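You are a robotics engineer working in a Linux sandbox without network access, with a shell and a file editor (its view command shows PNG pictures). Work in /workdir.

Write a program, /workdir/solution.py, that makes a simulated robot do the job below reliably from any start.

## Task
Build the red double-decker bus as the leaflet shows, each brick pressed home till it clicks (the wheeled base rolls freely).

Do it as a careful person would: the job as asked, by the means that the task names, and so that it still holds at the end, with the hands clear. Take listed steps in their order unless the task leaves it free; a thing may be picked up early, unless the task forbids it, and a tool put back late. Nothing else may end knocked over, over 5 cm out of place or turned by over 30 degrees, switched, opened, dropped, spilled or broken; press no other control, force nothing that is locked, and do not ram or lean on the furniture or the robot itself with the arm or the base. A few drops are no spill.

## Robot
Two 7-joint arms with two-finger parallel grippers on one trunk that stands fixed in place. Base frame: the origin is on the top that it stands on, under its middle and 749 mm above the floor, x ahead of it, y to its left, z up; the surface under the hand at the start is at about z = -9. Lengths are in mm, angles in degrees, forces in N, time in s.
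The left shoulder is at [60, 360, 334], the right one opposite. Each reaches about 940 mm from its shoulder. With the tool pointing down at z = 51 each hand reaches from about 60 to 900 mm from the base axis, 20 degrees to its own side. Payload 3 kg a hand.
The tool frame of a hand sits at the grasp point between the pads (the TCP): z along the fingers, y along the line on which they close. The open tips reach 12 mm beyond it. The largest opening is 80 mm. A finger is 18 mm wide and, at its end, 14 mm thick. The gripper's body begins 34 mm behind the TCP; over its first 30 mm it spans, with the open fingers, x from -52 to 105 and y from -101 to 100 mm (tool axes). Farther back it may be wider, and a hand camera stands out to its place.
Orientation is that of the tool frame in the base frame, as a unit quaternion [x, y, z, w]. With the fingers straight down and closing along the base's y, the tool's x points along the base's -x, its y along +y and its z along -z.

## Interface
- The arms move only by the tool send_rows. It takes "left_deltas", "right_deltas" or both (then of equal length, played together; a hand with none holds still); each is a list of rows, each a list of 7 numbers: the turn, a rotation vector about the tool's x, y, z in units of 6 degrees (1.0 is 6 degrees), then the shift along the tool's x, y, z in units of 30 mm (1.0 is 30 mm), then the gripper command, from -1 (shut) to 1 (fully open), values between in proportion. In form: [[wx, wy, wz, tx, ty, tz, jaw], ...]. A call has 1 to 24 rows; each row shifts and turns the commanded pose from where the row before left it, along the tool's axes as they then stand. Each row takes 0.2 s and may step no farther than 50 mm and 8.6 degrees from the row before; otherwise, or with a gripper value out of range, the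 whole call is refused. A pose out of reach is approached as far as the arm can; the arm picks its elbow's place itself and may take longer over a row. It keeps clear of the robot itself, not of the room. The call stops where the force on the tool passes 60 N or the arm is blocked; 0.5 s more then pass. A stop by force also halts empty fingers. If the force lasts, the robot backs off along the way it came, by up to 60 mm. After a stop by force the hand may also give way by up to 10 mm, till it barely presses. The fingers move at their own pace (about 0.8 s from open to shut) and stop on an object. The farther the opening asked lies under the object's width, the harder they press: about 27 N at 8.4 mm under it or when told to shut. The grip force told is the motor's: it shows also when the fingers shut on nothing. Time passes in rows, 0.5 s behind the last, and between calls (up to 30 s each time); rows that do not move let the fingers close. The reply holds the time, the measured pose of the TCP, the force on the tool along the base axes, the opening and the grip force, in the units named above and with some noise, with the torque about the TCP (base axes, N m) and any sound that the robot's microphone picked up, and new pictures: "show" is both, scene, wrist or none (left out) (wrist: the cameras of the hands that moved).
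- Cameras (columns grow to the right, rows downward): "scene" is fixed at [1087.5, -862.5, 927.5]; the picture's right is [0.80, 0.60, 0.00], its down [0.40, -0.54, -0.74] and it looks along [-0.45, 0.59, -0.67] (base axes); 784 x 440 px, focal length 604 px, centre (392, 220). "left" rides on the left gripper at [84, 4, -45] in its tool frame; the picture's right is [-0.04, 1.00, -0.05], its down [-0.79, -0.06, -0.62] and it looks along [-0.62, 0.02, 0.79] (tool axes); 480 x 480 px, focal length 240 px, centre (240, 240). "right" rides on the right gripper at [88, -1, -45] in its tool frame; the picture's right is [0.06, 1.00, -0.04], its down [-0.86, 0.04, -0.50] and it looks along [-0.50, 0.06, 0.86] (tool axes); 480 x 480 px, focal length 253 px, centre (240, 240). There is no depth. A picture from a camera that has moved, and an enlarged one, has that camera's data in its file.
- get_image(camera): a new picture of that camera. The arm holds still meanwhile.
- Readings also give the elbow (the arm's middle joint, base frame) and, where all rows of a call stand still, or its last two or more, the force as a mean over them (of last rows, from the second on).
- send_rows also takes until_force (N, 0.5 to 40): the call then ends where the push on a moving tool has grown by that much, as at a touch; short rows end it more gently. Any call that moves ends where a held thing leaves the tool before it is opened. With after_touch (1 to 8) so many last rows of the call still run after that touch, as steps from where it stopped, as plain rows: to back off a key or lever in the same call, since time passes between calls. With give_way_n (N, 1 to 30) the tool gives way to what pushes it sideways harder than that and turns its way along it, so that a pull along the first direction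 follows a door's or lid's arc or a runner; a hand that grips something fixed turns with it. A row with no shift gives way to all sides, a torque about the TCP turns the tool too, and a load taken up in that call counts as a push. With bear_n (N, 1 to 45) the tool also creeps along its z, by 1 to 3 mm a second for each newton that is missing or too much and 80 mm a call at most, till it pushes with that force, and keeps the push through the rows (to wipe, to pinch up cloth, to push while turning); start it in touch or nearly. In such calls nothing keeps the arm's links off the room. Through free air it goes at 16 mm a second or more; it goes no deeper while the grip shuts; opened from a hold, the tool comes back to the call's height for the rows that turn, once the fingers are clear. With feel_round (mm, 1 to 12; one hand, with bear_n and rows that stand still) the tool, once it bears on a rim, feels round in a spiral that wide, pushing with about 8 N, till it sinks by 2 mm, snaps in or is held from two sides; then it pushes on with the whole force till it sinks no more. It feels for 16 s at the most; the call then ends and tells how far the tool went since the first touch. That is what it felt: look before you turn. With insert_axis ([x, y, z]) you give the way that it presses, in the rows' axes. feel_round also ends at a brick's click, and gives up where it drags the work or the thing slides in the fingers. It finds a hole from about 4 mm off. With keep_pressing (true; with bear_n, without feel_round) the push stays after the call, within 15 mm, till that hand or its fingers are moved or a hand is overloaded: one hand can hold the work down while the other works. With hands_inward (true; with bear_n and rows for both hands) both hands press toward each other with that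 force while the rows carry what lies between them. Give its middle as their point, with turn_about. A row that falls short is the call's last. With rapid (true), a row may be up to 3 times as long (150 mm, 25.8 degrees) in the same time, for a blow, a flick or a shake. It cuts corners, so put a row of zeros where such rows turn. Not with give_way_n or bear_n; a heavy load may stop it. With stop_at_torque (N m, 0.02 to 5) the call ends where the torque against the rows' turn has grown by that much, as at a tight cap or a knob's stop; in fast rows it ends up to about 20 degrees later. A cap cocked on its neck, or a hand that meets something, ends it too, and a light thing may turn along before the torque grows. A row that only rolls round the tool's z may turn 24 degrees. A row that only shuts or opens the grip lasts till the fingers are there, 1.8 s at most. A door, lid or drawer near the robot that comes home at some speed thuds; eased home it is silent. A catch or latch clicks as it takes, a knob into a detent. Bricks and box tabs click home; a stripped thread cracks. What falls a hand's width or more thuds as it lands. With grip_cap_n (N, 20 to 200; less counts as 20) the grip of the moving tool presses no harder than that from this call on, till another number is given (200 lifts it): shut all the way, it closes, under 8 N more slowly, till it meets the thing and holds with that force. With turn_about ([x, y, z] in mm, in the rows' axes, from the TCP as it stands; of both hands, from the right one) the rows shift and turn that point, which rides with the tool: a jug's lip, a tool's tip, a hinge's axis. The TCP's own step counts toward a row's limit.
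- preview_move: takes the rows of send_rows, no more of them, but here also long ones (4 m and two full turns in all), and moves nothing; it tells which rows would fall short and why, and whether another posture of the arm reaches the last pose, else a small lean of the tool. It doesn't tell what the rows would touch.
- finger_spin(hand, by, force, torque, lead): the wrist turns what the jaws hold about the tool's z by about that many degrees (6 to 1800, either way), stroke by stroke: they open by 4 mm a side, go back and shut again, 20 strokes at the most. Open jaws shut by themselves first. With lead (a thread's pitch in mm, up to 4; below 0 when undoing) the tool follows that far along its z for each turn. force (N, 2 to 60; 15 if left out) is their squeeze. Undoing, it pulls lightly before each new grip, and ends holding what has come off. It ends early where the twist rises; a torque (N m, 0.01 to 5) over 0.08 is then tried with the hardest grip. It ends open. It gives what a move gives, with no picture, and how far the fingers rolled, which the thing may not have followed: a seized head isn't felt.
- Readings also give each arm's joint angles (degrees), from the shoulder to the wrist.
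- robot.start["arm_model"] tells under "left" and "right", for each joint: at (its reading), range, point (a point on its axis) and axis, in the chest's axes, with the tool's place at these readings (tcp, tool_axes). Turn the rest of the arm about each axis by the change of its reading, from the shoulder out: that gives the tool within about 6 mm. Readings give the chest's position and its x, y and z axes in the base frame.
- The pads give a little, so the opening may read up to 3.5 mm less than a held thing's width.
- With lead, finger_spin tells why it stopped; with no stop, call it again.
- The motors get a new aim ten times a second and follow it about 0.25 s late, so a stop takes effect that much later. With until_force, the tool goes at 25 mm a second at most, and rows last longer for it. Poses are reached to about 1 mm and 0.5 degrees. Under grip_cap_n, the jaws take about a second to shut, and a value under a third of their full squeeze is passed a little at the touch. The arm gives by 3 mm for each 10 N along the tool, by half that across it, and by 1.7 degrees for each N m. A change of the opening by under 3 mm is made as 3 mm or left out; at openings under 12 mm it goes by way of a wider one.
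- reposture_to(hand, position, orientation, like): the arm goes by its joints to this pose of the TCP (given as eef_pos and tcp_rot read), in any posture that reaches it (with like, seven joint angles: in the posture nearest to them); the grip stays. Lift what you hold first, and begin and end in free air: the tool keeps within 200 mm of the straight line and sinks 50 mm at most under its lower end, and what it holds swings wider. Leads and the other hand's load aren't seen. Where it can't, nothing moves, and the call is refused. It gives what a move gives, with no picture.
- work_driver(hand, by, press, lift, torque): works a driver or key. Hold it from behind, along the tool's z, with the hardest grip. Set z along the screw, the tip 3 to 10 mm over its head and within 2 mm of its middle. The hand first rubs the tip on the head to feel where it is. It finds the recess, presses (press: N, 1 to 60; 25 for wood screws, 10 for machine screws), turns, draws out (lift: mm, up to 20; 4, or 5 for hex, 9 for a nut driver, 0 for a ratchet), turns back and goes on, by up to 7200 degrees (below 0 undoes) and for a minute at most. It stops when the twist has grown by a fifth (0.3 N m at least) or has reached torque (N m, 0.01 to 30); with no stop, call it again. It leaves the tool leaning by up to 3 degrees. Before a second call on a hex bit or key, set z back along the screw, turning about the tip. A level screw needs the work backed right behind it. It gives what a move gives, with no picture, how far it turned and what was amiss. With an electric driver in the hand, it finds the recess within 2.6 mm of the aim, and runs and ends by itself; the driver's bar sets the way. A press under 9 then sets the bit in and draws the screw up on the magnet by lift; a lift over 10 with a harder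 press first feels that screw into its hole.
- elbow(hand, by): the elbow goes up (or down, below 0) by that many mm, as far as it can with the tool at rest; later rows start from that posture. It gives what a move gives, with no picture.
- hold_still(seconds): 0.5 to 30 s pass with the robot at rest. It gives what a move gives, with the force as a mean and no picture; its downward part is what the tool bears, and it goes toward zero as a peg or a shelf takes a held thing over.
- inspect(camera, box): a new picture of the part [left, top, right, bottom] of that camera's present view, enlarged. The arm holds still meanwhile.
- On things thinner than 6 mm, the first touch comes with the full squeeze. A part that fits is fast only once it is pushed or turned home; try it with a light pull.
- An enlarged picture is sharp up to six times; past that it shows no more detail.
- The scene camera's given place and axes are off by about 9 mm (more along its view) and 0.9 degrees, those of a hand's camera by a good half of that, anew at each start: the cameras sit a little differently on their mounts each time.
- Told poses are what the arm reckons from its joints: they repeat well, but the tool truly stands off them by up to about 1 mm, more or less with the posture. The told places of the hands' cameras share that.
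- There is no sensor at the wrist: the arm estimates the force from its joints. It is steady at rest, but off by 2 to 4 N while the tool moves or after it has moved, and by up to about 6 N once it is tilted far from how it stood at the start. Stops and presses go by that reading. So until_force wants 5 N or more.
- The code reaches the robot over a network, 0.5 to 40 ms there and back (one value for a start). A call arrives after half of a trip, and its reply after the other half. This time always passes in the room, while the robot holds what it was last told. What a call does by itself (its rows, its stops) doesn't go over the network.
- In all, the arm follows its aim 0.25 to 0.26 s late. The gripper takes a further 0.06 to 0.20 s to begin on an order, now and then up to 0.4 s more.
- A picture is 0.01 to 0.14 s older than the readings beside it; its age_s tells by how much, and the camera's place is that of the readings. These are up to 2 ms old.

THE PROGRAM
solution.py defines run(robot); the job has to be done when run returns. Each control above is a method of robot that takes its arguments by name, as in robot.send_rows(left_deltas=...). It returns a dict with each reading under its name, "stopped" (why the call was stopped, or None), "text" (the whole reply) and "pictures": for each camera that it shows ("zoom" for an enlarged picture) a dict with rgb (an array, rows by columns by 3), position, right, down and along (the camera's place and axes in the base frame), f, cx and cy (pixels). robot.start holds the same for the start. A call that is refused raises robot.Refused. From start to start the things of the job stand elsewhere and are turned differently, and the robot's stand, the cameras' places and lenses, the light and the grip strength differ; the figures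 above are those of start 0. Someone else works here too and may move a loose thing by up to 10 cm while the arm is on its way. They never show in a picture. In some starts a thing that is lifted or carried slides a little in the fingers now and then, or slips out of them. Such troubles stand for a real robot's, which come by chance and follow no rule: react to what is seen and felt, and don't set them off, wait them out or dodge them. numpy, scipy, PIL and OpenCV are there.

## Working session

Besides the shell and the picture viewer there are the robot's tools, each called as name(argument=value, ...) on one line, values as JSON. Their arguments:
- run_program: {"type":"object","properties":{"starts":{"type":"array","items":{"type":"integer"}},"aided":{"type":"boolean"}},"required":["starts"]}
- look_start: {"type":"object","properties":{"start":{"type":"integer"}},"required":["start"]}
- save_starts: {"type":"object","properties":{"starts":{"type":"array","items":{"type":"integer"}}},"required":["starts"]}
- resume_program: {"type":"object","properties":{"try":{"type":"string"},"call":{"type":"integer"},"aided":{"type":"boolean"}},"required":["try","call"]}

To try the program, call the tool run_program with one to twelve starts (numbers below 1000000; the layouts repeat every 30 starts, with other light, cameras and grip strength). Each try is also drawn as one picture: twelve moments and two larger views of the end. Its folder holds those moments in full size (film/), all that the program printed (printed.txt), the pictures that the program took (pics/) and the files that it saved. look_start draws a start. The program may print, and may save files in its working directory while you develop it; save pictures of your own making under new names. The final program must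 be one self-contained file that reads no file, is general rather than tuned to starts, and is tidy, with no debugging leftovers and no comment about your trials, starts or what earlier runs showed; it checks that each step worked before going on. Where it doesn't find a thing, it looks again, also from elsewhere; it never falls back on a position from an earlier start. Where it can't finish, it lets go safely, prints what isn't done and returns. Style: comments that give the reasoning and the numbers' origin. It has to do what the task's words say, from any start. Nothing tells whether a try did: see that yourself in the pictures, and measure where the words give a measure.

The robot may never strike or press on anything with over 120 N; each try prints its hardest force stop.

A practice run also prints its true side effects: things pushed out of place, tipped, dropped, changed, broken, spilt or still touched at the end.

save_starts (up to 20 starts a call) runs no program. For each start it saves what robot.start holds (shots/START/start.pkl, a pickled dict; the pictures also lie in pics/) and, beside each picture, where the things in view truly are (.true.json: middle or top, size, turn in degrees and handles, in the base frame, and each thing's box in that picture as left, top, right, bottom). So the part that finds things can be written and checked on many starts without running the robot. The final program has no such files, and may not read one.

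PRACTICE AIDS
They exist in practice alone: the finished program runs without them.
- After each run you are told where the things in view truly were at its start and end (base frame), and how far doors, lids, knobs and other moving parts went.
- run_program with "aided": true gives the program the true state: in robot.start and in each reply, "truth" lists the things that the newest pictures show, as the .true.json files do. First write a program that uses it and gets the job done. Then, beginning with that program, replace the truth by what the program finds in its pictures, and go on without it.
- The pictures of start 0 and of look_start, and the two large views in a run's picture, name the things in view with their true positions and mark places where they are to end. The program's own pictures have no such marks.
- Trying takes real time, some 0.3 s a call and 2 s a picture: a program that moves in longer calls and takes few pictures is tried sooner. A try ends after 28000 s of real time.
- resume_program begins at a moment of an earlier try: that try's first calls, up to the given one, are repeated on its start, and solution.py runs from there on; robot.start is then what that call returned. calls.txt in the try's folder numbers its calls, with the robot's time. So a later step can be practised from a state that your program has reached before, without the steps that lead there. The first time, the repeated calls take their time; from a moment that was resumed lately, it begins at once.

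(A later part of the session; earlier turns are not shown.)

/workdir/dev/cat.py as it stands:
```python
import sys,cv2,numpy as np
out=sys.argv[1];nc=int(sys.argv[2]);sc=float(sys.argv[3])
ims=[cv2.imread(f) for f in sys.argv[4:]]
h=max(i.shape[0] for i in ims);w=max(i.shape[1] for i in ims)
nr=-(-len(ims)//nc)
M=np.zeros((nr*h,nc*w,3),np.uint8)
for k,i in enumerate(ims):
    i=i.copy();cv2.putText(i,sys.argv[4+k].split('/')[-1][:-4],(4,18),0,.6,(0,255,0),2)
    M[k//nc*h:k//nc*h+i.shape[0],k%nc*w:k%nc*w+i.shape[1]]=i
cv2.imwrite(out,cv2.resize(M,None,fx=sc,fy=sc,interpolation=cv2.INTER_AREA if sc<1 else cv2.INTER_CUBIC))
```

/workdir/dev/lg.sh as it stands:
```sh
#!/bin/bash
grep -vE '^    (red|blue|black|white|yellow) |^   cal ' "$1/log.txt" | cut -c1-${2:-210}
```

```bash
cd /workdir/dev; ./lg.sh ../runs/021_start23 170 | awk '/^ADD 3/{f=1} f' | head -50
```

```text
ADD 3 yellow 2x2 brick [ 335.72 -297.99    3.16] 233.5 cpu 58.52
   examine left yellow 2x2 brick mark 0.92 change [ 0.63 -0.36  0.83 -0.09  0.06 -0.13] z 0.83 tilt 0.1
   hover left yaw 180 lean 0.0 open 40.6 cost -7.25 mark 0.92 [-0.04  0.27  0.2  -0.04  0.12 -0.03]
   shut short 1.11 z 20.01 err [ 0.34 -0.46  1.01] 30.7 49.1 [-0.2 -0.4  1. ] 251.3
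   load mark 0.82 [-0.02 -0.16  0.09  0.08  0.06 -0.12] sd [0.16 0.03 0.07 0.13 0.12 0.18]
   bus mark 0.8 [ 0.25  0.14  0.27  0.2  -0.03 -0.12] sd [0.04 0.03 0.1  0.17 0.11 0.06] [ 56.  24. -23. 128.  19.  30.  68.]
     stage [ 0.17 -0.55 -6.46  0.1   0.13 -0.06]
     press [-0.1 -0.3 -2.2] h 4.26 F [-0.8 -0.4  1. ] lead [ 0.1  0.3 -0.2] [-0.01 -0.09 -0.17]
     press [ 0.1 -0.1 -2.3] h 4.16 F [-0.8 -0.3  7.6] lead [-0.12  0.29 -2.5 ] [ 0.11 -0.08 -0.21]
     press [ 0.3 -0.1 -2.4] h 4.06 F [-2.2  0.9 12.7] lead [-1.11  0.71 -4.8 ] [ 0.17  0.01 -0.19]
     press [-0.1 -0.4 -2.3] h 4.16 F [ 0.5 -1.4 14.9] lead [-1.82  1.58 -7.3 ] [ 0.13 -0.01 -0.12]
     press [ 0.3  0.  -2.3] h 4.16 F [-1.7 -0.3 21.9] lead [-2.7   1.71 -9.7 ] [ 0.32  0.08 -0.17]
     press [ 0.  -0.3 -2.3] h 4.16 F [-0.7 -1.1 25.6] lead [ -3.45   2.35 -12.1 ] [ 0.29  0.21 -0.16]
     press [ 0.2  0.1 -2.3] h 4.16 F [ 1.  -2.  29.1] lead [ -4.35   2.43 -14.5 ] [ 0.37  0.19 -0.09]
     press [-0.3 -0.6 -2.4] h 4.06 F [ 1.4 -2.2 35.4] lead [ -4.51   3.19 -16.8 ] [ 0.56  0.31 -0.09]
     press [ 0.1 -0.4 -2.7] h 3.76 F [ 0.6 -1.5 39.7] lead [ -5.11   3.58 -18.9 ] [ 0.59  0.36 -0.09]
     press [ 0.2 -0.2 -2.7] h 3.76 F [ 0.6 -1.8 43.6] lead [ -5.83   3.9  -21.3 ] [ 0.53  0.24 -0.11]
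     press [ 0.  -0.1 -2.8] h 3.66 F [ 0.1 -1.  50.6] lead [ -6.33   4.12 -23.6 ] [ 0.51  0.23 -0.05]
   pressed 0 0 click False [ 0.17 -0.7  -3.16  0.04 -0.02 -0.06] [-0.4 -0.6 -0.3]
   load mark 0.68 [ 0.05 -0.14  0.36 -0.91 -0.08 -0.18] sd [0.19 0.03 0.08 0.14 0.12 0.18]
   bus mark 0.08 [ 2.5  -2.61  0.4  -0.02 -0.07 -1.12] sd [0.11 0.08 0.25 0.2  0.17 0.15] [ 56.  24. -23. 128.  18.  30.  68.]
   examine left black 2x10 base mark 0.1 change [-28.25 -33.88   1.07   3.89   5.93   0.8 ] z 1.37 tilt 7.13
SETBACK 3 the black 2x10 base isn't where it was
      stopped 280.6 stopped in row 2 (left hand): the force on the tool changed by as much as was asked; the commanded pose now li [ 463.4 -126.2   57.7] [-1.6  0.1  0.5]
   put yellow 2x2 brick [ 463.07 -125.95    3.99] 139.35 tipped 0.0 lean 0.83 short 34.85 [-1.6  0.  -0.2] [ 53.8  37.6  -3.6 108.    5.6  34.4   5.9]
SETBACK 3 the yellow 2x2 brick met something as it was put down
   straighten [ 34.  16. -15.  78.   8. 106.  10.] [ 20.  16.   3.  78.   3. 106.  12.] [ 0.11  0.41 -0.39 -0.01  0.11  0.11]
   straighten [ 31.   2. -13.  96.  10.  99.  29.] [ 31.   2. -13.  96.  10.  99.  29.] [-0.48 -0.18 -0.21 -0.07  0.01 -0.09]
mat [537.17  -9.48   3.99] -10.38 [169.87 349.72   0.  ] 0.71 board [302.01  50.34  -5.01] -5.44 0.87
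SETBACK 3 the bus isn't to be seen
mat [537.34  -9.49   3.99] -10.45 [169.84 349.66   0.  ] 0.72 board [302.06  50.33  -5.01] -5.37 0.87
SETBACK 3 the bus isn't to be seen
mat [537.17  -9.37   3.99] -10.31 [169.9  349.79   0.  ] 0.72 board [301.97  50.84  -5.01] -5.39 0.86
SETBACK 3 the bus isn't to be seen
mat [537.29  -9.63   3.99] -10.4 [169.9  349.79   0.  ] 0.72 board [301.9   50.97  -5.01] -5.39 0.86
SETBACK 3 the bus isn't to be seen
mat [537.5   -9.55   3.99] -10.42 [169.81 349.6    0.  ] 0.71 board [302.17  50.64  -5.01] -5.37 0.87
SETBACK 3 the bus isn't to be seen
mat [537.1   -9.14   3.99] -10.39 [169.73 349.43   0.  ] 0.7 board [302.04  50.93  -5.01] -5.41 0.87
SETBACK 3 the bus isn't to be seen
```

```bash
cd /workdir/dev; ./lg.sh ../runs/021_start25 170 | awk '/^ADD 8/{f=1} f' | sed -n '41,75p' | grep -v "   press \["; ./lg.sh ../runs/021_start25 170 | grep -B4 -A2 "113 N"; python cat.py v.png 3 0.62 ../runs/021_start27/film/*{09,10,11}*.png 2>&1 | tail -1; ls ../runs/021_start27/film/ ; ls ../runs/021_start27/pics | tail -12
```

```text
   straighten [ 71.  16. -26. 126.  10.  40.  28.] [ 45.  14.   0. 127.  -0.  39.  35.] [-0.62  0.04  0.13  0.02  0.07 -0.08]
   examine right black 2x10 base mark 0.67 change [ 1.09  0.06  0.06  0.09 -0.31  0.05] z 0.1 tilt 0.2
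   marks 0.85 0.8
   CHECK False [ 1.69 -1.14  4.18  0.31  0.31  1.51]
   examine right black 2x10 base mark 0.67 change [ 0.44  0.12 -0.36  0.01  0.01 -0.  ] z -0.25 tilt 0.19
   marks 0.85 0.79
   CHECK False [ 1.67 -1.23  4.17  0.11  0.34  1.6 ]
SETBACK 8 the white 2x4 plate didn't click home
   straighten [  6.  10.  18.  87.   8. 100.  34.] [ 12.  10.  11.  87.   9. 100.  33.] [ 0.51 -0.28 -0.1  -0.08 -0.15 -0.01]
mat [560.66 -30.74   6.98] 9.51 [169.68 349.32   0.  ] 0.76 board [321.75  45.69  -2.02] 17.65 0.84
   straighten [ 10.  14.  14.  80.   1. 105.  14.] [ 15.  14.   8.  80.   2. 105.  13.] [ 0.03 -0.15 -0.21  0.05 -0.07 -0.01]
     press [-0.3  1.  -1.9] h 3.83 F [-1.2 -0.6 31.6] lead [ -3.21  -3.41 -14.9 ] [0.57 0.15 0.  ]
     press [ 0.  -0.7 -1.8] h 3.93 F [-1.1 -0.2 35.8] lead [ -3.97  -3.04 -17.4 ] [ 0.39  0.25 -0.04]
     press [-0.1 -0.2 -1.9] h 3.83 F [-1.1 -1.  42.5] lead [ -4.56  -3.47 -19.7 ] [ 0.37  0.24 -0.06]
      heard click 280.5
      stopped 280.5 stopped in row 1 (right hand): the force on the tool passed its limit at 113 N (the readings are from after th [457.8 -31.9  75. ] [ 0.2 -0.5  0.9] 30
     press [-2.3 -0.8 -7.4] h -1.67 F [ 0.4 -0.1  0.3] lead [ -2.97  -3.28 -16.6 ] [ 0.29 -0.16  0.07]
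   pressed 0 0 click True [ 0.37  2.31  1.66  0.51 -0.1  -0.07] [ 0.2 -0.5  0.9]
00_0s.png
01_43s.png
02_72s.png
03_115s.png
04_145s.png
05_187s.png
06_246s.png
07_310s.png
08_383s.png
09_478s.png
10_594s.png
11_709s.png
490_zoom.json
490_zoom.png
495_zoom.json
495_zoom.png
496_zoom.json
496_zoom.png
515_zoom.json
515_zoom.png
516_zoom.json
516_zoom.png
519_zoom.json
519_zoom.png
```

```bash
cd /workdir/dev; python cat.py v.png 3 0.7 ../runs/021_start27/pics/{495,496,515,516,519}_zoom.png; ./lg.sh ../runs/021_start25 150 | grep -B22 -A2 "113 N" | head -24; grep -h -A1 "stage" ../runs/021_start*/log.txt | grep -c stage; for d in ../runs/021_start*; do echo -n "$(basename $d): "; grep -E "pressed" $d/log.txt | awk '{printf "%s", ($5=="True")?"+":"-"}'; echo; done
```

```text
   pressed 0 0 click True [ 0.53  0.89  0.04  0.16  0.15 -0.09] [ 0.8 -0.3  0.6]
   examine right black 2x10 base mark 0.76 change [ 0.22  0.48 -0.06 -0.19 -0.23  0.12] z -0.1 tilt 0.21
   marks 0.71 0.75
   CHECK True [-0.06 -0.07 -0.13 -0.14  0.28 -0.01]
ADD 4 black 2x2 brick [ 566.37 -113.19    7.08] 258.4 cpu 56.49
   straighten [  9.  24.  16. 124. -11.  34. -36.] [ 25.  22.   1. 124.  -0.  33. -43.] [-0.1  -0.22 -0.18 -0.16 -0.09  0.09]
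   examine right black 2x2 brick mark 0.91 change [ 0.93  0.62 -0.3  -0.17 -0.28 -0.09] z -0.3 tilt 0.33
   hover right yaw 90 lean 0.0 open 40.6 cost -7.25 mark 0.95 [-0.23 -0.26  0.03  0.07  0.04  0.15]
   shut short 0.02 z 18.82 err [ 0.25  0.1  -0.18] 30.8 42.2 [-0.6 -0.9  1.1] 268.0
   load mark 0.85 [ 0.14 -0.16  0.44  0.22  0.22  0.04] sd [0.17 0.03 0.09 0.14 0.12 0.17]
   bus mark 0.73 [-0.39 -0.28  0.44  0.15  0.15  0.01] sd [0.23 0.22 0.31 0.17 0.16 0.19] [ 29.  17.  10. 134.  -7.  29. -55.]
     stage [-0.03 -0.12 -5.73  0.    0.18 -0.07]
     press [ 0.2  0.  -1.7] h 4.03 F [ 0.2 -0.3  2.1] lead [-0.2  0.  -0.7] [0.31 0.12 0.1 ]
     press [ 0.1  0.5 -1.8] h 3.93 F [-1.5 -0.6  6.7] lead [-0.24 -0.54 -3.  ] [0.35 0.17 0.07]
     press [ 0.2 -0.2 -1.8] h 3.93 F [-0.8 -0.2 10.5] lead [-1.15 -0.77 -5.4 ] [0.38 0.1  0.02]
     press [ 0.1  0.4 -1.8] h 3.93 F [-1.5 -0.7 17.6] lead [-1.86 -1.69 -7.8 ] [ 0.46  0.03 -0.01]
     press [ 0.1 -0.4 -1.9] h 3.83 F [ 1.   0.5 21.4] lead [ -2.68  -1.75 -10.1 ] [0.44 0.14 0.  ]
     press [ 0.  -0.2 -1.9] h 3.83 F [ 1.2  0.9 25.3] lead [ -3.1   -2.03 -12.5 ] [ 0.46  0.16 -0.01]
     press [-0.3  1.  -1.9] h 3.83 F [-1.2 -0.6 31.6] lead [ -3.21  -3.41 -14.9 ] [0.57 0.15 0.  ]
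     press [ 0.  -0.7 -1.8] h 3.93 F [-1.1 -0.2 35.8] lead [ -3.97  -3.04 -17.4 ] [ 0.39  0.25 -0.04]
     press [-0.1 -0.2 -1.9] h 3.83 F [-1.1 -1.  42.5] lead [ -4.56  -3.47 -19.7 ] [ 0.37  0.24 -0.06]
      heard click 280.5
      stopped 280.5 stopped in row 1 (right hand): the force on the tool passed its limit at 113 N (the readings are from after th [457.8 -31.9  75. ]
     press [-2.3 -0.8 -7.4] h -1.67 F [ 0.4 -0.1  0.3] lead [ -2.97  -3.28 -16.6 ] [ 0.29 -0.16  0.07]
236
021_start10: -++++++-+++++-++--
021_start16: -+++-+++++++++++-+
021_start20: +++++++++++++++++
021_start21: +++++++-+++++++--
021_start22: ++++-++++++++++++
021_start23: ++-
021_start24: ++---+++++++++++++++
021_start25: +++++++-
021_start26: +++++++-+++++++++
021_start27: ++++++++++-+++-
021_start28: ++++-+++++-++++++++
021_start8: ++++++-++++++++-++
```

View /workdir/dev/v.png

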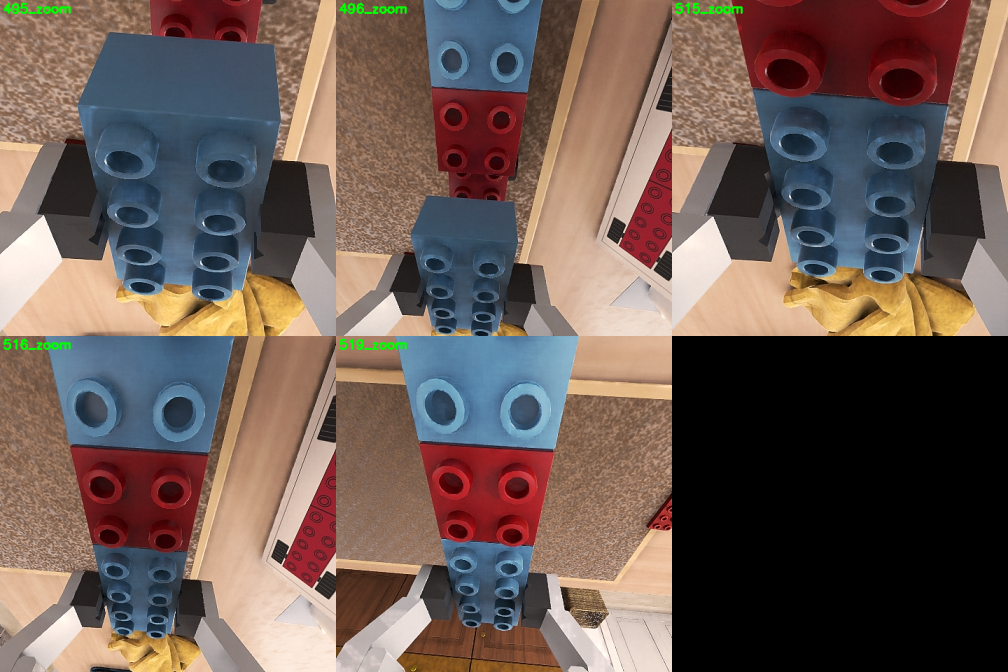

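```bash
cd /workdir/dev; cat > presses.py <<'EOF'
import sys, glob, re, numpy as np
def nums(s): return [float(x) for x in re.findall(r'-?\d+\.?\d*(?:e-?\d+)?', s)]
for d in sorted(glob.glob(sys.argv[1] + '_start*')):
    out = []; seq = []; kind = ''; stage = None; heard = False
    for l in open(d + '/log.txt'):
        if l.startswith('ADD'): kind = l.split()[1] + ':' + l.split()[3][2] + l.split()[4][0]
        if 'heard click' in l: heard = len(seq)
        if l.startswith('     press ['):
            h = float(l.split(' h ')[1].split()[0]); F = nums(l.split(' F ')[1])[2]; seq.append((h, F))
        elif seq and not l.startswith('      '):
            c = [h for h, F in seq if F > 5]
            tag = 'T' if 'pressed' not in l else ''
            top = max(F for h, F in seq[:heard or None] or seq)
            out.append(f"{kind}{tag} {(c or [9])[0]:.1f}/{top:.0f}" + ('' if heard is not False else f'!!{seq[-1][0]:.1f}'))
            seq = []; heard = False
    print(d.split('_')[-1], '  '.join(out))
EOF
python presses.py ../runs/021
```

```text
start10 1:4b 4.4/52!!4.2  1:4b 3.7/26  2:4b 3.2/21  3:2b 2.6/12  4:2b 2.7/10  5:4b 3.2/21  6:4b 3.0/21  7:3p 3.1/24!!0.6  7:3pT 9.0/4!!-0.2  7:3pT -0.1/5!!-0.1  8:4p 3.0/28  9:3p 3.1/23  10:4b 3.4/19  11:4b 2.9/20  12:2b 2.9/12  13:4b 3.7/25!!0.6  13:4bT -0.1/5  13:4bT 9.0/1!!-0.0  14:2b 2.6/12  15:4b 3.2/18  16:5p 3.3/8  16:5pT 0.4/7  16:5pT 9.0/5!!-0.0  17:5p 3.2/22!!0.1  17:5pT 9.0/4!!0.3  17:5pT 0.3/5!!0.3
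start16 1:4b 3.2/23!!0.4  1:4bT 0.3/5!!0.3  1:4bT 0.2/5!!0.2  2:4b 3.1/22  3:2b 3.1/11  4:2b 2.6/11  5:4b 4.3/54!!3.2  5:4b 4.0/20  6:4b 3.3/23  7:3p 4.0/15  8:4p 2.7/24  9:3p 3.3/17  10:4b 3.4/24  11:4b 3.2/21  12:2b 3.2/13  13:4b 3.7/30  14:2b 3.3/9  15:4b 3.0/32  16:5p 4.3/45!!-4.9  16:5pT 1.5/26  17:5p 3.4/33
start20 1:4b 3.0/13  2:4b 2.9/13  3:2b 2.1/7  4:2b 2.7/7  5:4b 3.3/16  6:4b 2.9/13  7:3p 3.1/11  8:4p 2.9/15  9:3p 2.6/11  10:4b 2.6/21  11:4b 2.6/14  12:2b 2.6/8  13:4b 3.3/16  14:2b 2.2/8  15:4b 3.2/12  16:5p 3.2/15  17:5p 2.7/16
start21 1:4b 4.2/28  2:4b 3.1/18  3:2b 1.8/5  4:2b 2.0/8  5:4b 3.1/14  6:4b 2.9/13  7:3p 2.7/12  8:4p 4.0/31!!-4.7  8:4pT 2.8/18  9:3p 2.6/14  10:4b 2.4/13  11:4b 2.7/16  12:2b 3.9/17  13:4b 3.0/20  14:2b 2.3/8  15:4b 2.6/12  16:5p 3.2/21!!0.0  16:5pT 9.0/3!!0.8  16:5pT 9.0/4!!0.7  17:5p 5.7/27!!-2.2  17:5pT 1.4/10!!1.4  17:5pT 1.4/9!!1.4
start22 1:4b 3.2/28  2:4b 3.9/28  3:2b 3.0/15  4:2b 2.6/14  5:4b 3.4/30!!-0.8  5:4bT 0.9/7!!0.9  5:4bT 9.0/4!!0.5  6:4b 3.2/27  7:3p 3.6/20  8:4p 3.0/25  9:3p 2.9/22  10:4b 3.0/22  11:4b 2.9/24  12:2b 2.8/13  13:4b 3.1/28  14:2b 3.0/18  15:4b 3.8/32  16:5p 3.3/30  17:5p 3.4/29
start23 1:4b 3.5/25  2:4b 3.2/26  3:2b 4.2/51!!3.7
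start24 1:4b 3.2/18  2:4b 3.8/15  3:2b 4.3/51!!3.8  3:2b 4.5/52!!4.1  3:2b 4.5/49!!4.2  3:2b 3.2/8  4:2b 2.9/9  5:4b 4.5/15  6:4b 3.3/20  7:3p 3.4/11  8:4p 3.4/14  9:3p 4.2/33  10:4b 3.5/15  11:4b 4.8/31  12:2b 3.2/12  13:4b 3.8/15  14:2b 3.0/11  15:4b 3.8/16  16:5p 4.5/32  17:5p 3.5/18
start25 1:4b 3.5/10  2:4b 3.0/11  3:2b 1.6/7  4:2b 3.9/42  5:4b 3.3/18  6:4b 3.3/18  7:3p 2.7/14  8:4p 3.7/49!!1.1  8:4pT 3.6/50!!3.6  8:4pT 3.7/51!!3.5  8:4pT 4.0/48!!4.1
start26 1:4b 2.9/11  2:4b 2.8/14  3:2b 1.7/5  4:2b -0.3/5  5:4b 2.6/14  6:4b 3.0/16  7:3p 2.9/13  8:4p 3.7/50!!1.5  8:4pT 4.3/18  9:3p 3.0/10  10:4b 2.9/15  11:4b 2.8/14  12:2b 2.5/7  13:4b 2.8/19  14:2b 2.6/9  15:4b 2.8/15  16:5p 2.8/15  17:5p 2.8/16
start27 1:4b 2.8/14  2:4b 3.2/17  3:2b 2.6/7  4:2b 2.4/10  5:4b 3.8/51  6:4b 3.1/20  7:3p 3.2/16  8:4p 3.2/15  9:3p 3.2/16  10:4b 3.3/14  11:4b 3.2/20!!0.5  11:4bT 9.0/3!!0.4  11:4bT 0.2/6!!0.2  12:2b 2.7/8  13:4b 3.5/13  14:2b 2.9/11  15:4b 7.5/16
start28 1:4b 3.3/13  2:4b 2.9/17  3:2b 0.5/5  4:2b 2.2/6  5:4b 3.8/49!!2.1  5:4b 3.2/13  6:4b 3.2/17  7:3p 2.9/10  8:4p 3.1/12  9:3p 2.5/12  10:4b 4.2/50!!2.3  10:4b 4.1/16  11:4b 2.9/16  12:2b 2.5/8  13:4b 2.9/10  14:2b -0.3/5  15:4b 3.4/15  16:5p 3.2/14  17:5p 3.0/21
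start8 1:4b 3.4/14  2:4b 3.0/13  3:2b 2.6/7  4:2b 2.3/9  5:4b 2.8/14  6:4b 2.8/14  7:3p 4.2/52!!4.3  7:3p 3.1/14  8:4p 2.7/12  9:3p 2.7/10  10:4b 2.8/14  11:4b 2.8/19  12:2b 2.5/8  13:4b 2.9/15  14:2b 2.7/7  15:4b 3.2/16!!0.2  15:4bT 9.0/2!!0.1  15:4bT 9.0/3!!0.4  16:5p 3.8/19  17:5p 3.1/20
```

```bash
cd /workdir/dev; head -c 500 ../shots/3/pics/*scene.true.json; echo; ./lg.sh ../runs/021_start10 100 | awk '/^ADD 7/{f=1} /^ADD 8/{f=0} f' | sed -n '5,30p'; ./lg.sh ../runs/021_start10 100 | awk '/^ADD 13/{f=1} /^ADD 14/{f=0} f' | sed -n '5,28p';  ./lg.sh ../runs/021_start22 100 | awk '/^ADD 6/{f=1} /^ADD 7/{f=0} f' | sed -n '5,28p'
```

```text
{"time_s": 0.0, "things": [{"name": "black wheeled base", "centre": [385.0, 33.0, 21.0], "size": [160.0, 58.0, 36.0], "yaw": 108.0, "tilt": 0, "foot_top_z": [3.0, 39.0], "box": [462, 197, 541, 227]}, {"name": "red two-by-four brick", "centre": [445.0, 187.0, 14.0], "size": [64.0, 32.0, 23.0], "yaw": -11.0, "tilt": 0, "foot_top_z": [3.0, 26.0], "box": [540, 253, 575, 287]}, {"name": "red two-by-four brick", "centre": [602.0, 257.0, 14.0], "size": [64.0, 32.0, 23.0], "yaw": -12.0, "tilt": 0, "foot
   shut short -1.54 z 13.26 err [ 0.28  0.15 -0.44] 30.6 49.0 [ 0.7 -0.2 -0.4] 442.8
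   load mark 0.86 [-0.54 -0.33  0.23 -0.29 -0.13 -0.14] sd [0.15 0.02 0.08 0.11 0.08 0.09]
   bus mark 0.89 [ 0.11 -0.35 -0.21  0.14  0.25 -0.32] sd [0.03 0.03 0.1  0.17 0.11 0.05] [  15.   2
     stage [-0.27  0.26 -5.7   0.07  0.25  0.27]
     press [ 0.4  0.3 -1.7] h 4.0 F [ 1.7 -1.   1.8] lead [-0.4 -0.3 -0.7] [0.12 0.14 0.11]
     press [ 0.5  0.4 -2. ] h 3.7 F [ 0.4 -0.6  4.6] lead [-0.62 -0.76 -2.8 ] [ 0.19 -0.02  0.04]
     press [ 0.1  0.2 -2.6] h 3.1 F [ 1.3 -0.1 10.8] lead [-1.08 -1.46 -4.6 ] [0.14 0.15 0.06]
     press [ 0.1  0.2 -2.7] h 3.0 F [ 1.3 -0.8 14.8] lead [-1.51 -2.14 -6.9 ] [0.17 0.13 0.08]
     press [ 0.   0.2 -3. ] h 2.7 F [ 1.4 -0.5 17.3] lead [-1.84 -2.91 -9.  ] [0.3  0.17 0.07]
     press [-1.  -0.3 -5.1] h 0.6 F [-1.   0.9 19.6] lead [-1.18 -3.14 -9.3 ] [-0.16  0.06  0.23]
     press [-0.7 -0.2 -5.1] h 0.6 F [-1.   1.7 23.6] lead [ -1.31  -3.4  -11.7 ] [-0.01  0.26  0.2 ]
   pressed 0 0 click False [-1.03  0.2  -0.61 -0.06  0.34  0.27] [ 0.7 -1.3  0.8]
   straighten [ 27.  24.  16. 113.  -9.  44. -60.] [ 40.  23.   2. 113.  -1.  44. -65.] [ 0.29 -0.04
   examine right black 2x10 base mark 0.78 change [-0.82 -1.36  0.04 -0.16  0.16 -0.5 ] z 0.12 tilt 
   marks 0.78 0.78
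   CHECK False [ 0.08 -0.32  0.67  0.55 -0.52  0.23]
     press [ 0.  -0.1 -2. ] h 1.09 F [ 0.2 -1.2  0.4] lead [ 0.   0.1 -0.4] [0.1  0.12 0.13]
     press [ 0.7  0.3 -3.3] h -0.21 F [ 0.9 -1.6  4. ] lead [-0.68 -0.36 -1.5 ] [0.1  0.14 0.18]
   examine right black 2x10 base mark 0.78 change [ 0.52  0.01  0.01 -0.03 -0.07 -0.01] z 0.12 tilt 
   marks 0.78 0.78
   CHECK False [ 0.03 -0.27  0.59  0.57 -0.49  0.25]
     press [-0.1  0.2 -2.4] h 0.59 F [-1.1  1.7  0.5] lead [ 0.1 -0.2 -0. ] [-0.05  0.12  0.2 ]
     press [ 0.5  0.5 -3.1] h -0.11 F [-1.7  1.   5.3] lead [-0.55 -0.46 -1.7 ] [-0.02 -0.05  0.22]
   examine right black 2x10 base mark 0.78 change [0.48 0.15 0.1  0.03 0.06 0.01] z 0.22 tilt 0.28
   marks 0.77 0.78
   CHECK False [ 0.06 -0.32  0.65  0.52 -0.5   0.15]
      SLIP 651.0 [442.4 -68.1  95.6]
SETBACK 13 the blue 2x4 brick slipped out of the fingers
   straighten [  0.  14.  24.  82.   2. 103.  22.] [ 17.  13.   5.  83.   6. 104.  19.] [ 0.4   0.04
mat [542.38  11.22   0.96] 3.35 [169.76 349.5    0.  ] 0.84 board [320.6  107.26  -8.04] 5.32 0.8
ADD 13 blue 2x4 brick [ 435.43 -112.78    0.96] 671.1 cpu 106.41
   examine right blue 2x4 brick mark 0.95 change [ 0.98  0.93  0.24 -0.12  0.22  0.11] z 0.24 tilt 0
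   hover right yaw 0 lean 0.0 open 40.6 cost -7.25 mark 0.95 [ 0.03  0.01 -0.21  0.16  0.07  0.01]
   shut short -0.0 z 19.0 err [ 0.27  0.3  -0.  ] 30.7 48.7 [ 1.6 -0.8  0.8] 695.1
   load mark 0.86 [ 0.2  -0.3   0.01  0.09 -0.27 -0.15] sd [0.12 0.02 0.05 0.1  0.06 0.07]
   bus mark 0.82 [-1.61 -0.64 -0.1   0.17  0.15  0.04] sd [0.04 0.03 0.1  0.18 0.14 0.06] [  -4.   2
     stage [-0.39  0.27 -6.08  0.14 -0.01 -0.19]
     press [ 0.2  0.4 -2.1] h 3.97 F [-0.8 -1.4  0.6] lead [-0.2 -0.4 -0.3] [0.25 0.08 0.13]
     press [ 0.7  0.7 -2.4] h 3.67 F [-1.  -0.9  5.6] lead [-0.96 -1.19 -2.4 ] [0.06 0.02 0.1 ]
     press [ 0.   0.5 -2.6] h 3.47 F [-1.   0.6 10.9] lead [-1.45 -2.16 -4.6 ] [0.05 0.08 0.07]
     press [-0.7  0.1 -2.6] h 3.47 F [-0.4  1.7 14.6] lead [-1.38 -2.6  -7.  ] [0.08 0.29 0.01]
     press [ 0.   0.2 -3. ] h 3.07 F [-1.1  2.2 19.9] lead [-2.08 -3.08 -9.  ] [0.1  0.22 0.  ]
     press [-1.5  0.  -5.7] h 0.37 F [-1.7  1.4 20.1] lead [-1.22 -3.28 -8.7 ] [ 0.25  0.02 -0.06]
     press [-0.3  0.2 -5.5] h 0.57 F [-2.   1.5 24.7] lead [ -1.94  -3.82 -11.3 ] [ 0.13  0.12 -0.11
   pressed 0 0 click False [-0.33 -0.01 -0.57  0.12  0.11 -0.08] [ 1.4 -2.2 -0.4]
      heard click 708.2
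   straighten [ 11.  23.  34. 113. -16.  49. -53.] [ 41.  19.   2. 114.  -1.  47. -64.] [-0.12  0.56
   examine right black 2x10 base mark 0.76 change [ 0.03 -0.76  0.15 -0.22 -0.08 -0.33] z 0.12 tilt 
   marks 0.8 0.76
   CHECK False [-0.   -0.44  0.54  0.37 -0.38  0.35]
   load mark 0.84 [-0.22  0.15 -0.19 -0.04  0.09  0.03] sd [0.11 0.03 0.06 0.11 0.07 0.07]
   bus mark 0.84 [ 0.5  -0.42  0.16  0.33 -0.02  0.28] sd [0.03 0.04 0.09 0.17 0.13 0.08] [ 32.  47.
     stage [ 0.14  0.41 -5.62 -0.41 -0.03  0.21]
     press [ 0.1  0.1 -1.7] h 3.92 F [0.8 0.7 0.2] lead [-0.1 -0.1 -0.7] [ 0.02 -0.26 -0.1 ]
     press [ 0.2  0.6 -2.1] h 3.52 F [ 1.  -0.2  2.6] lead [-0.18 -0.6  -2.7 ] [ 0.13 -0.23 -0.15]
     press [ 0.1  0.5 -2.4] h 3.22 F [-0.3  1.4  6.7] lead [-0.12 -1.   -4.8 ] [-0.11 -0.26 -0.03]
     press [ 0.1  0.5 -2.6] h 3.02 F [-0.4  2.7 11.3] lead [-0.67 -1.81 -7.  ] [-0.23 -0.23 -0.08]
     press [ 0.1  0.7 -2.7] h 2.92 F [ 0.4  1.3 14.5] lead [-1.23 -2.66 -9.3 ] [-0.16 -0.12 -0.1 ]
     press [ 0.1  0.1 -2.8] h 2.82 F [-3.   0.4 19. ] lead [ -1.69  -3.04 -11.6 ] [-0.07 -0.17 -0.16
     press [-0.1  0.5 -3.2] h 2.42 F [ 0.2  1.1 24.7] lead [ -2.37  -4.05 -13.6 ] [-0.09 -0.01 -0.2 
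     press [-0.1  0.1 -3.2] h 2.42 F [ 1.   1.1 27. ] lead [ -2.69  -4.49 -16.  ] [-0.06  0.08 -0.2 
      heard click 437.4
     press [ 0.3 -0.7 -5.8] h -0.18 F [ 0.1  1.8 25. ] lead [ -3.32  -4.22 -15.8 ] [ 0.02 -0.17 -0.0
   pressed 0 0 click True [ 0.41 -0.15 -0.02  0.15  0.08  0.22] [ 0.8 -0.3  1.7]
   examine right black 2x10 base mark 0.78 change [ 0.21  0.1  -0.11 -0.16 -0.03 -0.11] z 0.28 tilt 
   marks 0.74 0.79
   CHECK True [ 0.32 -0.25 -0.37  0.07 -0.42  0.14]
```

```bash
cd /workdir/dev; cat > presses2.py <<'EOF'
import sys, glob, re, numpy as np
def nums(s): return [float(x) for x in re.findall(r'-?\d+\.?\d*(?:e-?\d+)?', s)]
allr = []
for d in sorted(glob.glob(sys.argv[1] + '_start*')):
    rows = []; seq = []; kind = ''
    for l in open(d + '/log.txt'):
        if l.startswith('ADD'): kind = l.split()[1] + ':' + l.split()[3][2] + l.split()[4][0]; n = int(l.split()[3][2])
        if l.startswith('     stage'): stage = nums(l)
        if l.startswith('   load mark'): load = nums(l)
        if l.startswith('   bus mark'): bus = nums(l)
        if l.startswith('     press ['):
            h = float(l.split(' h ')[1].split()[0]); F = nums(l.split(' F ')[1])[2]; seq.append((h, F, *nums(l)[:2]))
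        elif seq and not l.startswith('      '):
            if 'pressed' in l:
                s = np.array(seq); up = s[s[:, 0] > 1.55]
                if len(up): rows.append((kind, n, up[:, 1].max(), up, stage, load, bus))
            seq = []
    per = np.median([r[2] / r[1] for r in rows])
    for kind, n, top, up, stage, load, bus in rows:
        a = up[up[:, 1] > 12]
        allr.append((d.split('_')[-1], kind, top - per * n, a[0, 0] if len(a) else np.nan, stage, load, bus, up))
    print(d.split('_')[-1], round(per, 1), end='; ')
print()
ok = [r[3] for r in allr if r[2] < 7 and r[3] == r[3]]
print('normal h@12', np.percentile(ok, [0, 10, 50, 75, 90, 95, 100]).round(2), len(ok))
for r in allr:
    if r[2] >= 7: print(r[0], r[1], f'extra {r[2]:.0f} h {r[3]:.1f} stage', r[4][:2], r[4][5], 'first', r[7][0, 2:], 'load', r[5][1:4], r[5][6], 'bus', r[6][1:4], r[6][6], 'sd', r[6][7:10])
L = np.array([r[5][1:7] for r in allr]); print('load mean', np.median(L, 0).round(2), L.std(0).round(2))
EOF
python presses2.py ../runs/021
```

```text
start10 5.3; start16 5.7; start20 3.6; start21 4.1; start22 6.8; start23 6.4; start24 4.4; start25 4.4; start26 3.5; start27 4.2; start28 3.4; start8 3.6; 
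normal h@12 [1.79 2.3  2.83 3.04 3.27 3.75 5.62] 111
start10 1:4b extra 31 h 4.4 stage [0.07, 0.27] -0.15 first [ 0.3 -0.1] load [0.29, 0.4, 0.45] -0.06 bus [0.39, 0.1, -0.56] -0.08 sd [0.04, 0.04, 0.11]
start10 9:3p extra 7 h 2.7 stage [-0.34, 0.04] -0.15 first [ 0.  -0.1] load [-0.22, -0.33, -0.68] -0.11 bus [-0.66, 0.33, -0.02] -0.01 sd [0.03, 0.02, 0.08]
start16 5:4b extra 31 h 4.2 stage [0.09, -0.06] -0.09 first [0.6 0.3] load [-0.02, 0.27, 0.22] -0.07 bus [0.64, 0.37, -0.61] 0.13 sd [0.06, 0.09, 0.16]
start16 13:4b extra 7 h 3.4 stage [-0.32, 0.11] -0.1 first [0. 0.] load [-0.04, 0.32, 0.03] -0.09 bus [-0.15, 0.45, -0.04] 0.1 sd [0.15, 0.25, 0.34]
start16 16:5p extra 16 h 4.2 stage [0.54, -0.33] 0.04 first [0.2 0. ] load [0.25, 0.34, 0.27] -0.05 bus [-0.5, -0.61, 0.65] -0.18 sd [0.13, 0.25, 0.31]
start21 1:4b extra 12 h 4.2 stage [0.12, 0.5] 0.06 first [0.  0.1] load [-0.14, -0.3, 0.02] -0.18 bus [-0.32, 0.22, 0.27] 0.0 sd [0.04, 0.04, 0.12]
start21 8:4p extra 14 h 3.5 stage [-0.56, -0.06] -0.24 first [0.1 0. ] load [-0.23, 0.17, 0.42] -0.21 bus [0.41, 0.08, 0.47] 0.01 sd [0.05, 0.08, 0.14]
start21 12:2b extra 9 h 3.6 stage [0.56, -0.11] -0.24 first [ 0.2 -0.3] load [-0.39, 0.26, 0.1] -0.29 bus [-0.26, 0.81, 0.92] -0.08 sd [0.14, 0.05, 0.12]
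start23 3:2b extra 38 h 4.1 stage [0.17, -0.55] -0.06 first [-0.1 -0.3] load [-0.02, -0.16, 0.09] -0.12 bus [0.25, 0.14, 0.27] -0.12 sd [0.04, 0.03, 0.1]
start24 3:2b extra 42 h 4.2 stage [-0.19, -0.58] 0.01 first [0.1 0. ] load [0.0, 0.0, 0.86] -0.01 bus [-0.0, 0.03, 0.53] -0.03 sd [0.04, 0.03, 0.12]
start24 3:2b extra 44 h 4.5 stage [-0.56, -0.41] -0.28 first [0.1 0.2] load [-0.02, 0.01, 0.01] 0.03 bus [-0.28, -0.29, 0.23] 0.0 sd [0.04, 0.03, 0.12]
start24 3:2b extra 41 h 4.3 stage [-0.54, -0.24] -0.09 first [0.2 0.1] load [-0.35, 0.05, 0.27] 0.01 bus [-0.08, -0.07, 0.19] 0.03 sd [0.04, 0.04, 0.12]
start24 9:3p extra 8 h 4.1 stage [-0.55, 0.2] 0.16 first [0.2 0.2] load [-0.02, 0.03, 0.26] 0.0 bus [-0.5, -0.11, 0.05] 0.14 sd [0.03, 0.03, 0.08]
start24 11:4b extra 17 h 4.4 stage [0.21, -0.56] -0.0 first [-0.4  0.4] load [0.09, -0.1, 0.45] 0.01 bus [-0.42, -0.06, 0.1] 0.12 sd [0.04, 0.07, 0.12]
start25 4:2b extra 34 h 3.9 stage [-0.03, -0.12] -0.07 first [0.2 0. ] load [0.14, -0.16, 0.44] 0.04 bus [-0.39, -0.28, 0.44] 0.01 sd [0.23, 0.22, 0.31]
start25 8:4p extra 29 h 3.7 stage [-0.55, 0.08] -0.01 first [0.  0.2] load [0.05, -0.21, -0.06] -0.22 bus [-0.17, 0.31, 0.42] -0.0 sd [0.06, 0.07, 0.13]
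start26 8:4p extra 31 h 3.6 stage [0.53, -0.04] -0.18 first [-0.1  0.3] load [-0.22, -0.15, -2.35] 0.24 bus [-0.43, 0.31, 0.07] 0.1 sd [0.06, 0.08, 0.14]
start27 5:4b extra 34 h 3.6 stage [0.61, -0.13] -0.18 first [-0.1  0. ] load [0.29, 0.05, -0.35] -0.05 bus [0.1, -0.14, 0.14] -0.08 sd [0.06, 0.08, 0.15]
start27 15:4b extra 34 h 7.0 stage [-0.08, -0.36] 0.21 first [-0.1  0.8] load [-0.15, 0.2, -0.08] 0.12 bus [-0.2, -0.27, 0.45] -0.12 sd [0.05, 0.04, 0.15]
start28 5:4b extra 35 h 4.0 stage [0.49, -0.06] -0.07 first [ 0.  -0.2] load [0.05, 0.12, -0.22] 0.04 bus [0.47, -0.1, -0.09] -0.16 sd [0.06, 0.08, 0.14]
start28 10:4b extra 36 h 4.0 stage [0.26, 0.1] -0.06 first [ 0.4 -0.2] load [-0.24, 0.12, -0.18] 0.23 bus [0.2, -0.38, 0.35] 0.03 sd [0.04, 0.04, 0.1]
start8 7:3p extra 41 h 4.3 stage [0.27, -0.06] 0.14 first [0.  0.2] load [0.03, -0.55, -0.16] -0.21 bus [-0.08, -0.46, -0.59] -0.21 sd [0.14, 0.1, 0.15]
load mean [-0.04  0.1   0.01  0.    0.01 -0.01] [0.28 0.24 0.91 0.15 0.21 0.15]
```

```bash
cd /workdir/dev; for s in 10 26; do ./lg.sh ../runs/021_start$s 150 | grep -v straighten | grep -B9 -A7 "base isn't to be seen in the fingers"; done; ./lg.sh ../runs/021_start20 150 | grep -v straighten | grep -B5 -A2 "SETBACK"; grep -E "cal |SETBACK" ../runs/021_start24/log.txt | cut -c1-140 | head -12; grep -h -B3 SLIP ../runs/021_start*/log.txt | grep -E "shut|SLIP" | cut -c1-120
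```

```text
      SLIP 867.3 [538.8 128.1 151.1]
SETBACK 17 the red 2x5 plate slipped out of the fingers
mat [541.98  10.83   1.05] 3.4 [169.76 349.48   0.  ] 0.86 board [320.5  106.09  -7.95] 5.34 0.8
SITE [514.69  18.19   1.05] 3.4 from [509.31  52.51   1.13] 15.97
MOVE BUS [509.31  52.51   1.13] [514.69  18.19   1.05] 3.4
   examine left black 2x10 base mark 0.8 change [-1.4   0.09  0.31  0.19  0.05  0.3 ] z 0.39 tilt 0.12
   hover left yaw 180 lean 0.0 open 40.6 cost -7.25 mark 0.83 [ 0.2   0.6  -0.17 -0.1  -0.21 -0.08]
   shut short -0.83 z 98.37 err [-0.17 -0.15 -0.73] 31.6 49.0 [ 0.9  0.1 -0.1] 913.3
   load mark 0.41 [-14.95  -2.35  -2.2   -0.01   9.97   1.69] sd [0.06 0.12 0.1  0.39 0.06 0.12]
SETBACK 17 the black 2x10 base isn't to be seen in the fingers
      stopped 919.6 stopped in row 2 (left hand): the force on the tool changed by as much as was asked; the commanded pose now li [508.5  53.4 135.3]
   put black 2x10 base [508.62  53.51   1.43] 15.98 tipped 0.0 lean 0.17 short 36.0 [ 0.6 -0.6 -0.6] [   6.1   19.1   27.8  128.4  -15.5   35.6 -118.7
SETBACK 17 the black 2x10 base met something as it was put down
mat [541.9   11.13   1.43] 3.29 [169.8  349.57   0.  ] 0.86 board [320.73 107.1   -7.57] 5.32 0.8
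MOVE BUS [509.86  54.1    1.06] [514.69  18.19   1.05] 3.4
   examine left black 2x10 base mark 0.8 change [-1.58  0.14  0.43  0.19  0.06  0.26] z 0.05 tilt 0.15
   hover left yaw 180 lean 0.0 open 40.6 cost -7.25 mark 0.84 [ 0.78 -0.09 -0.2  -0.03 -0.26 -0.05]
      stopped 183.7 stopped in row 10 (left hand): the force on the tool changed by as much as was asked; the commanded pose now l [497.4 222.4  20.9]
   shut short -1.39 z 13.21 err [-0.67 -0.04 -0.49] 30.7 32.3 [-0.9  0.1 -0.6] 186.5
   load mark 0.88 [-0.42 -0.09 -0.42  0.07  0.03  0.16] sd [0.14 0.02 0.08 0.11 0.06 0.05]
   put red 2x5 plate [537.54 317.93   8.59] 128.21 tipped 0.0 lean 0.14 short 0.33 [ 0.9 -0.1  1.9] [  3.6  26.5   1.  139.1  -1.4  14.3 -46. ]
MOVE BUS [410.63 271.59   3.98] [491.94 148.19   7.38] -6.88
   examine left black 2x10 base mark 0.73 change [-0.13 -0.86  0.78 -0.37  0.25  0.03] z -3.68 tilt 10.81
   hover left yaw 180 lean 2.7 open 40.6 cost -5.22 mark 0.76 [ 0.37 -0.37 -0.02 -0.11 -0.12  0.04]
   shut short -0.4 z 30.11 err [-0.11  0.21 -0.3 ] 31.6 31.7 [ 0.3  0.9 -0.1] 203.2
   load mark 0.37 [-0.58 -0.1  -1.56  0.03  0.02 -0.19] sd [0.1  0.05 0.08 0.28 0.07 0.06]
SETBACK 1 the black 2x10 base isn't to be seen in the fingers
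      stopped 208.3 stopped in row 6 (left hand): the arm was blocked; the commanded pose is now the measured one [405.  271.9  54.1] [-0.4  0.2 -1.2]
   put black 2x10 base [411.51 271.3    8.59] 87.75 tipped 0.0 lean 10.9 short 16.31 [-0.3  0.1 -1.1] [ 40.7  16.3 -37.4 161.8 -58.3 -11.2 -28.1]
SETBACK 1 the black 2x10 base met something as it was put down
mat [539.87  24.73   8.59] -6.78 [169.86 349.7    0.  ] 0.66 board [291.61 103.46  -0.41] -10.33 0.86
MOVE BUS [413.72 274.5    4.03] [491.94 148.19   7.38] -6.88
   examine left black 2x10 base mark 0.72 change [ 0.02 -1.14  0.91 -0.43  0.26  0.05] z -3.45 tilt 10.82
   hover left yaw 180 lean 5.41 open 40.6 cost -5.9 mark 0.79 [ 0.13 -0.15 -0.01 -0.07 -0.12  0.01]
     press [-0.1  0.4 -5.2] h 0.72 F [-0.1  3.  13.3] lead [-1.78 -2.92 -6.8 ] [0.15 0.1  0.1 ]
      heard click 209.9
     press [-0.3  0.3 -5.9] h 0.02 F [-0.3  1.8 17.5] lead [-2.05 -3.26 -8.5 ] [0.15 0.12 0.15]
   pressed 0 0 click True [-0.19  0.01 -0.32  0.07 -0.12  0.1 ] [-1.  -0.7  1.6]
   examine right black 2x10 base mark 0.18 change [  3.06  17.89   2.12  21.05  -6.75 -17.05] z 2.83 tilt 22.02
SETBACK 3 the black 2x10 base isn't where it was
mat [503.72   4.83   6.61] -11.48 [169.7  349.36   0.  ] 0.72 board [300.23  53.55  -2.39] -17.47 0.9
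MOVE red 2x2 brick [398.43 185.24   6.61] 233.6
   cal left red 2x4 brick 0.76 [ 0. -0. -0.  0.  0.  0.] 0.0 [570.46 134.21  -2.15]
   cal left red 2x4 brick 0.69 [ 7.09  4.93  2.86 -0.34  0.36  0.11] 1.42 [581.61 131.89  -1.6 ]
   cal left red 2x4 brick 0.77 [ 8.62  1.84  4.79 -0.49  0.01 -0.17] 5.24 [581.3  131.93  -6.44]
   cal left red 2x4 brick 0.72 [11.88 -0.29 -5.14 -1.2  -1.85  1.64] 13.05 [575.87 130.63   3.46]
SETBACK 1 the left camera's views of the red 2x4 brick disagree
   cal left red 2x4 brick 0.75 [ 0. -0. -0.  0. -0.  0.] 0.0 [577.11 120.4   -1.41]
   cal left red 2x4 brick 0.71 [-6.66 -7.43 -4.51  0.17 -0.03  0.1 ] 1.49 [566.92 125.46  -2.2 ]
   cal left red 2x4 brick 0.77 [ -6.33 -11.78   5.4    0.48   0.02  -0.11] 4.37 [566.97 125.33 -12.15]
   cal left red 2x4 brick 0.71 [ -8.71 -10.04  15.05   0.89   1.45  -1.77] 12.24 [572.   126.23 -20.94]
SETBACK 1 the left camera's views of the red 2x4 brick disagree
   cal left white 2x3 plate 0.91 [ 0.  0.  0. -0. -0.  0.] 0.0 [ 354.52 -137.11   10.55]
   cal left white 2x3 plate 0.86 [ 0.97 -1.07 -0.71  0.01 -0.04 -0.04] 0.23 [ 355.46 -135.82   10.69]
   shut short -0.38 z 18.72 err [-0.04  0.05 -0.28] 30.7 49.3 [0.6 0.4 0.1] 258.8
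      SLIP 260.4 [642.5 -55.   56.1]
   shut short -0.26 z 18.64 err [-0.04  0.29 -0.36] 30.7 48.9 [ 0.   0.  -0.5] 649.5
      SLIP 651.0 [442.4 -68.1  95.6]
   shut short -1.05 z 13.65 err [ 0.09  0.08 -0.05] 30.6 49.0 [-0.6 -1.2 -0.6] 864.7
      SLIP 867.3 [538.8 128.1 151.1]
   shut short -0.46 z 34.14 err [-0.16  0.14 -0.36] 31.0 32.1 [ 0.4 -0.4  1.3] 139.1
      SLIP 140.3 [414.8 269.9  78.5]
   shut short -0.26 z 18.64 err [ 0.27  0.25 -0.36] 30.7 50.2 [-2.9  1.3  1.2] 541.8
      SLIP 544.8 [ 525.7 -120.2  136.7]
   shut short -0.01 z 18.99 err [ 0.29 -0.22 -0.01] 30.6 65.8 [-1.4 -0.1  1.8] 459.1
      SLIP 460.5 [589.3 -30.8  58.2]
   shut short 0.13 z 19.13 err [0.1  0.33 0.13] 30.6 66.1 [-0.7 -0.1  0.3] 528.8
      SLIP 530.5 [446.8 -20.4  79.2]
```

```bash
cd /workdir/dev; grep -n -E " (91[3-9]|92[0-2])\.[0-9]" ../runs/021_start10/calls.txt | cut -c1-110; grep -n -E " (20[3-8])\.[0-9]" ../runs/021_start26/calls.txt | cut -c1-110; ls ../runs/021_start10/pics | grep png | tail -50 | tr '\n' ' '
```

```text
654:654 913.3 s send_rows
655:655 914.6 s send_rows
656:656 914.6 s inspect
657:657 918.7 s send_rows
658:658 919.6 s send_rows
659:659 920.3 s send_rows
660:660 921.4 s send_rows
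103:103 203.2 s send_rows
104:104 204.6 s send_rows
105:105 204.6 s inspect
106:106 206.8 s send_rows
107:107 208.3 s send_rows
674_zoom.png 675_zoom.png 676_zoom.png 677_zoom.png 678_zoom.png 679_zoom.png 682_right.png 683_zoom.png 684_zoom.png 685_zoom.png 686_zoom.png 687_zoom.png 688_zoom.png 689_zoom.png 690_zoom.png 691_zoom.png 692_zoom.png 696_zoom.png 699_zoom.png 703_zoom.png 711_left.png 712_zoom.png 713_zoom.png 714_zoom.png 715_zoom.png 716_zoom.png 717_zoom.png 718_zoom.png 721_right.png 722_zoom.png 723_zoom.png 724_zoom.png 725_zoom.png 726_zoom.png 727_zoom.png 728_zoom.png 729_zoom.png 730_zoom.png 731_zoom.png 736_zoom.png 739_zoom.png 743_zoom.png 748_zoom.png 750_zoom.png 752_zoom.png 758_zoom.png 759_zoom.png 774_zoom.png 782_zoom.png 790_zoom.png 
```

```bash
cd /workdir/dev; ls ../runs/021_start26/pics | grep png | sed -n '60,80p' | tr '\n' ' '; python cat.py v.png 3 0.7 ../runs/021_start10/pics/{699,703,743}_zoom.png ../runs/021_start26/pics/{110,111,112,113,114,115,116,117,118}_zoom.png 2>/dev/null || python cat.py v.png 3 0.7 ../runs/021_start10/pics/{699,703,743}_zoom.png $(ls ../runs/021_start26/pics/1[01]?_zoom.png | head -6)
```

```text
136_zoom.png 140_right.png 141_zoom.png 142_zoom.png 143_zoom.png 144_zoom.png 145_zoom.png 146_zoom.png 147_zoom.png 148_zoom.png 153_zoom.png 155_zoom.png 159_zoom.png 165_zoom.png 167_zoom.png 169_zoom.png 174_zoom.png 175_zoom.png 190_zoom.png 194_zoom.png 196_zoom.png 
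```

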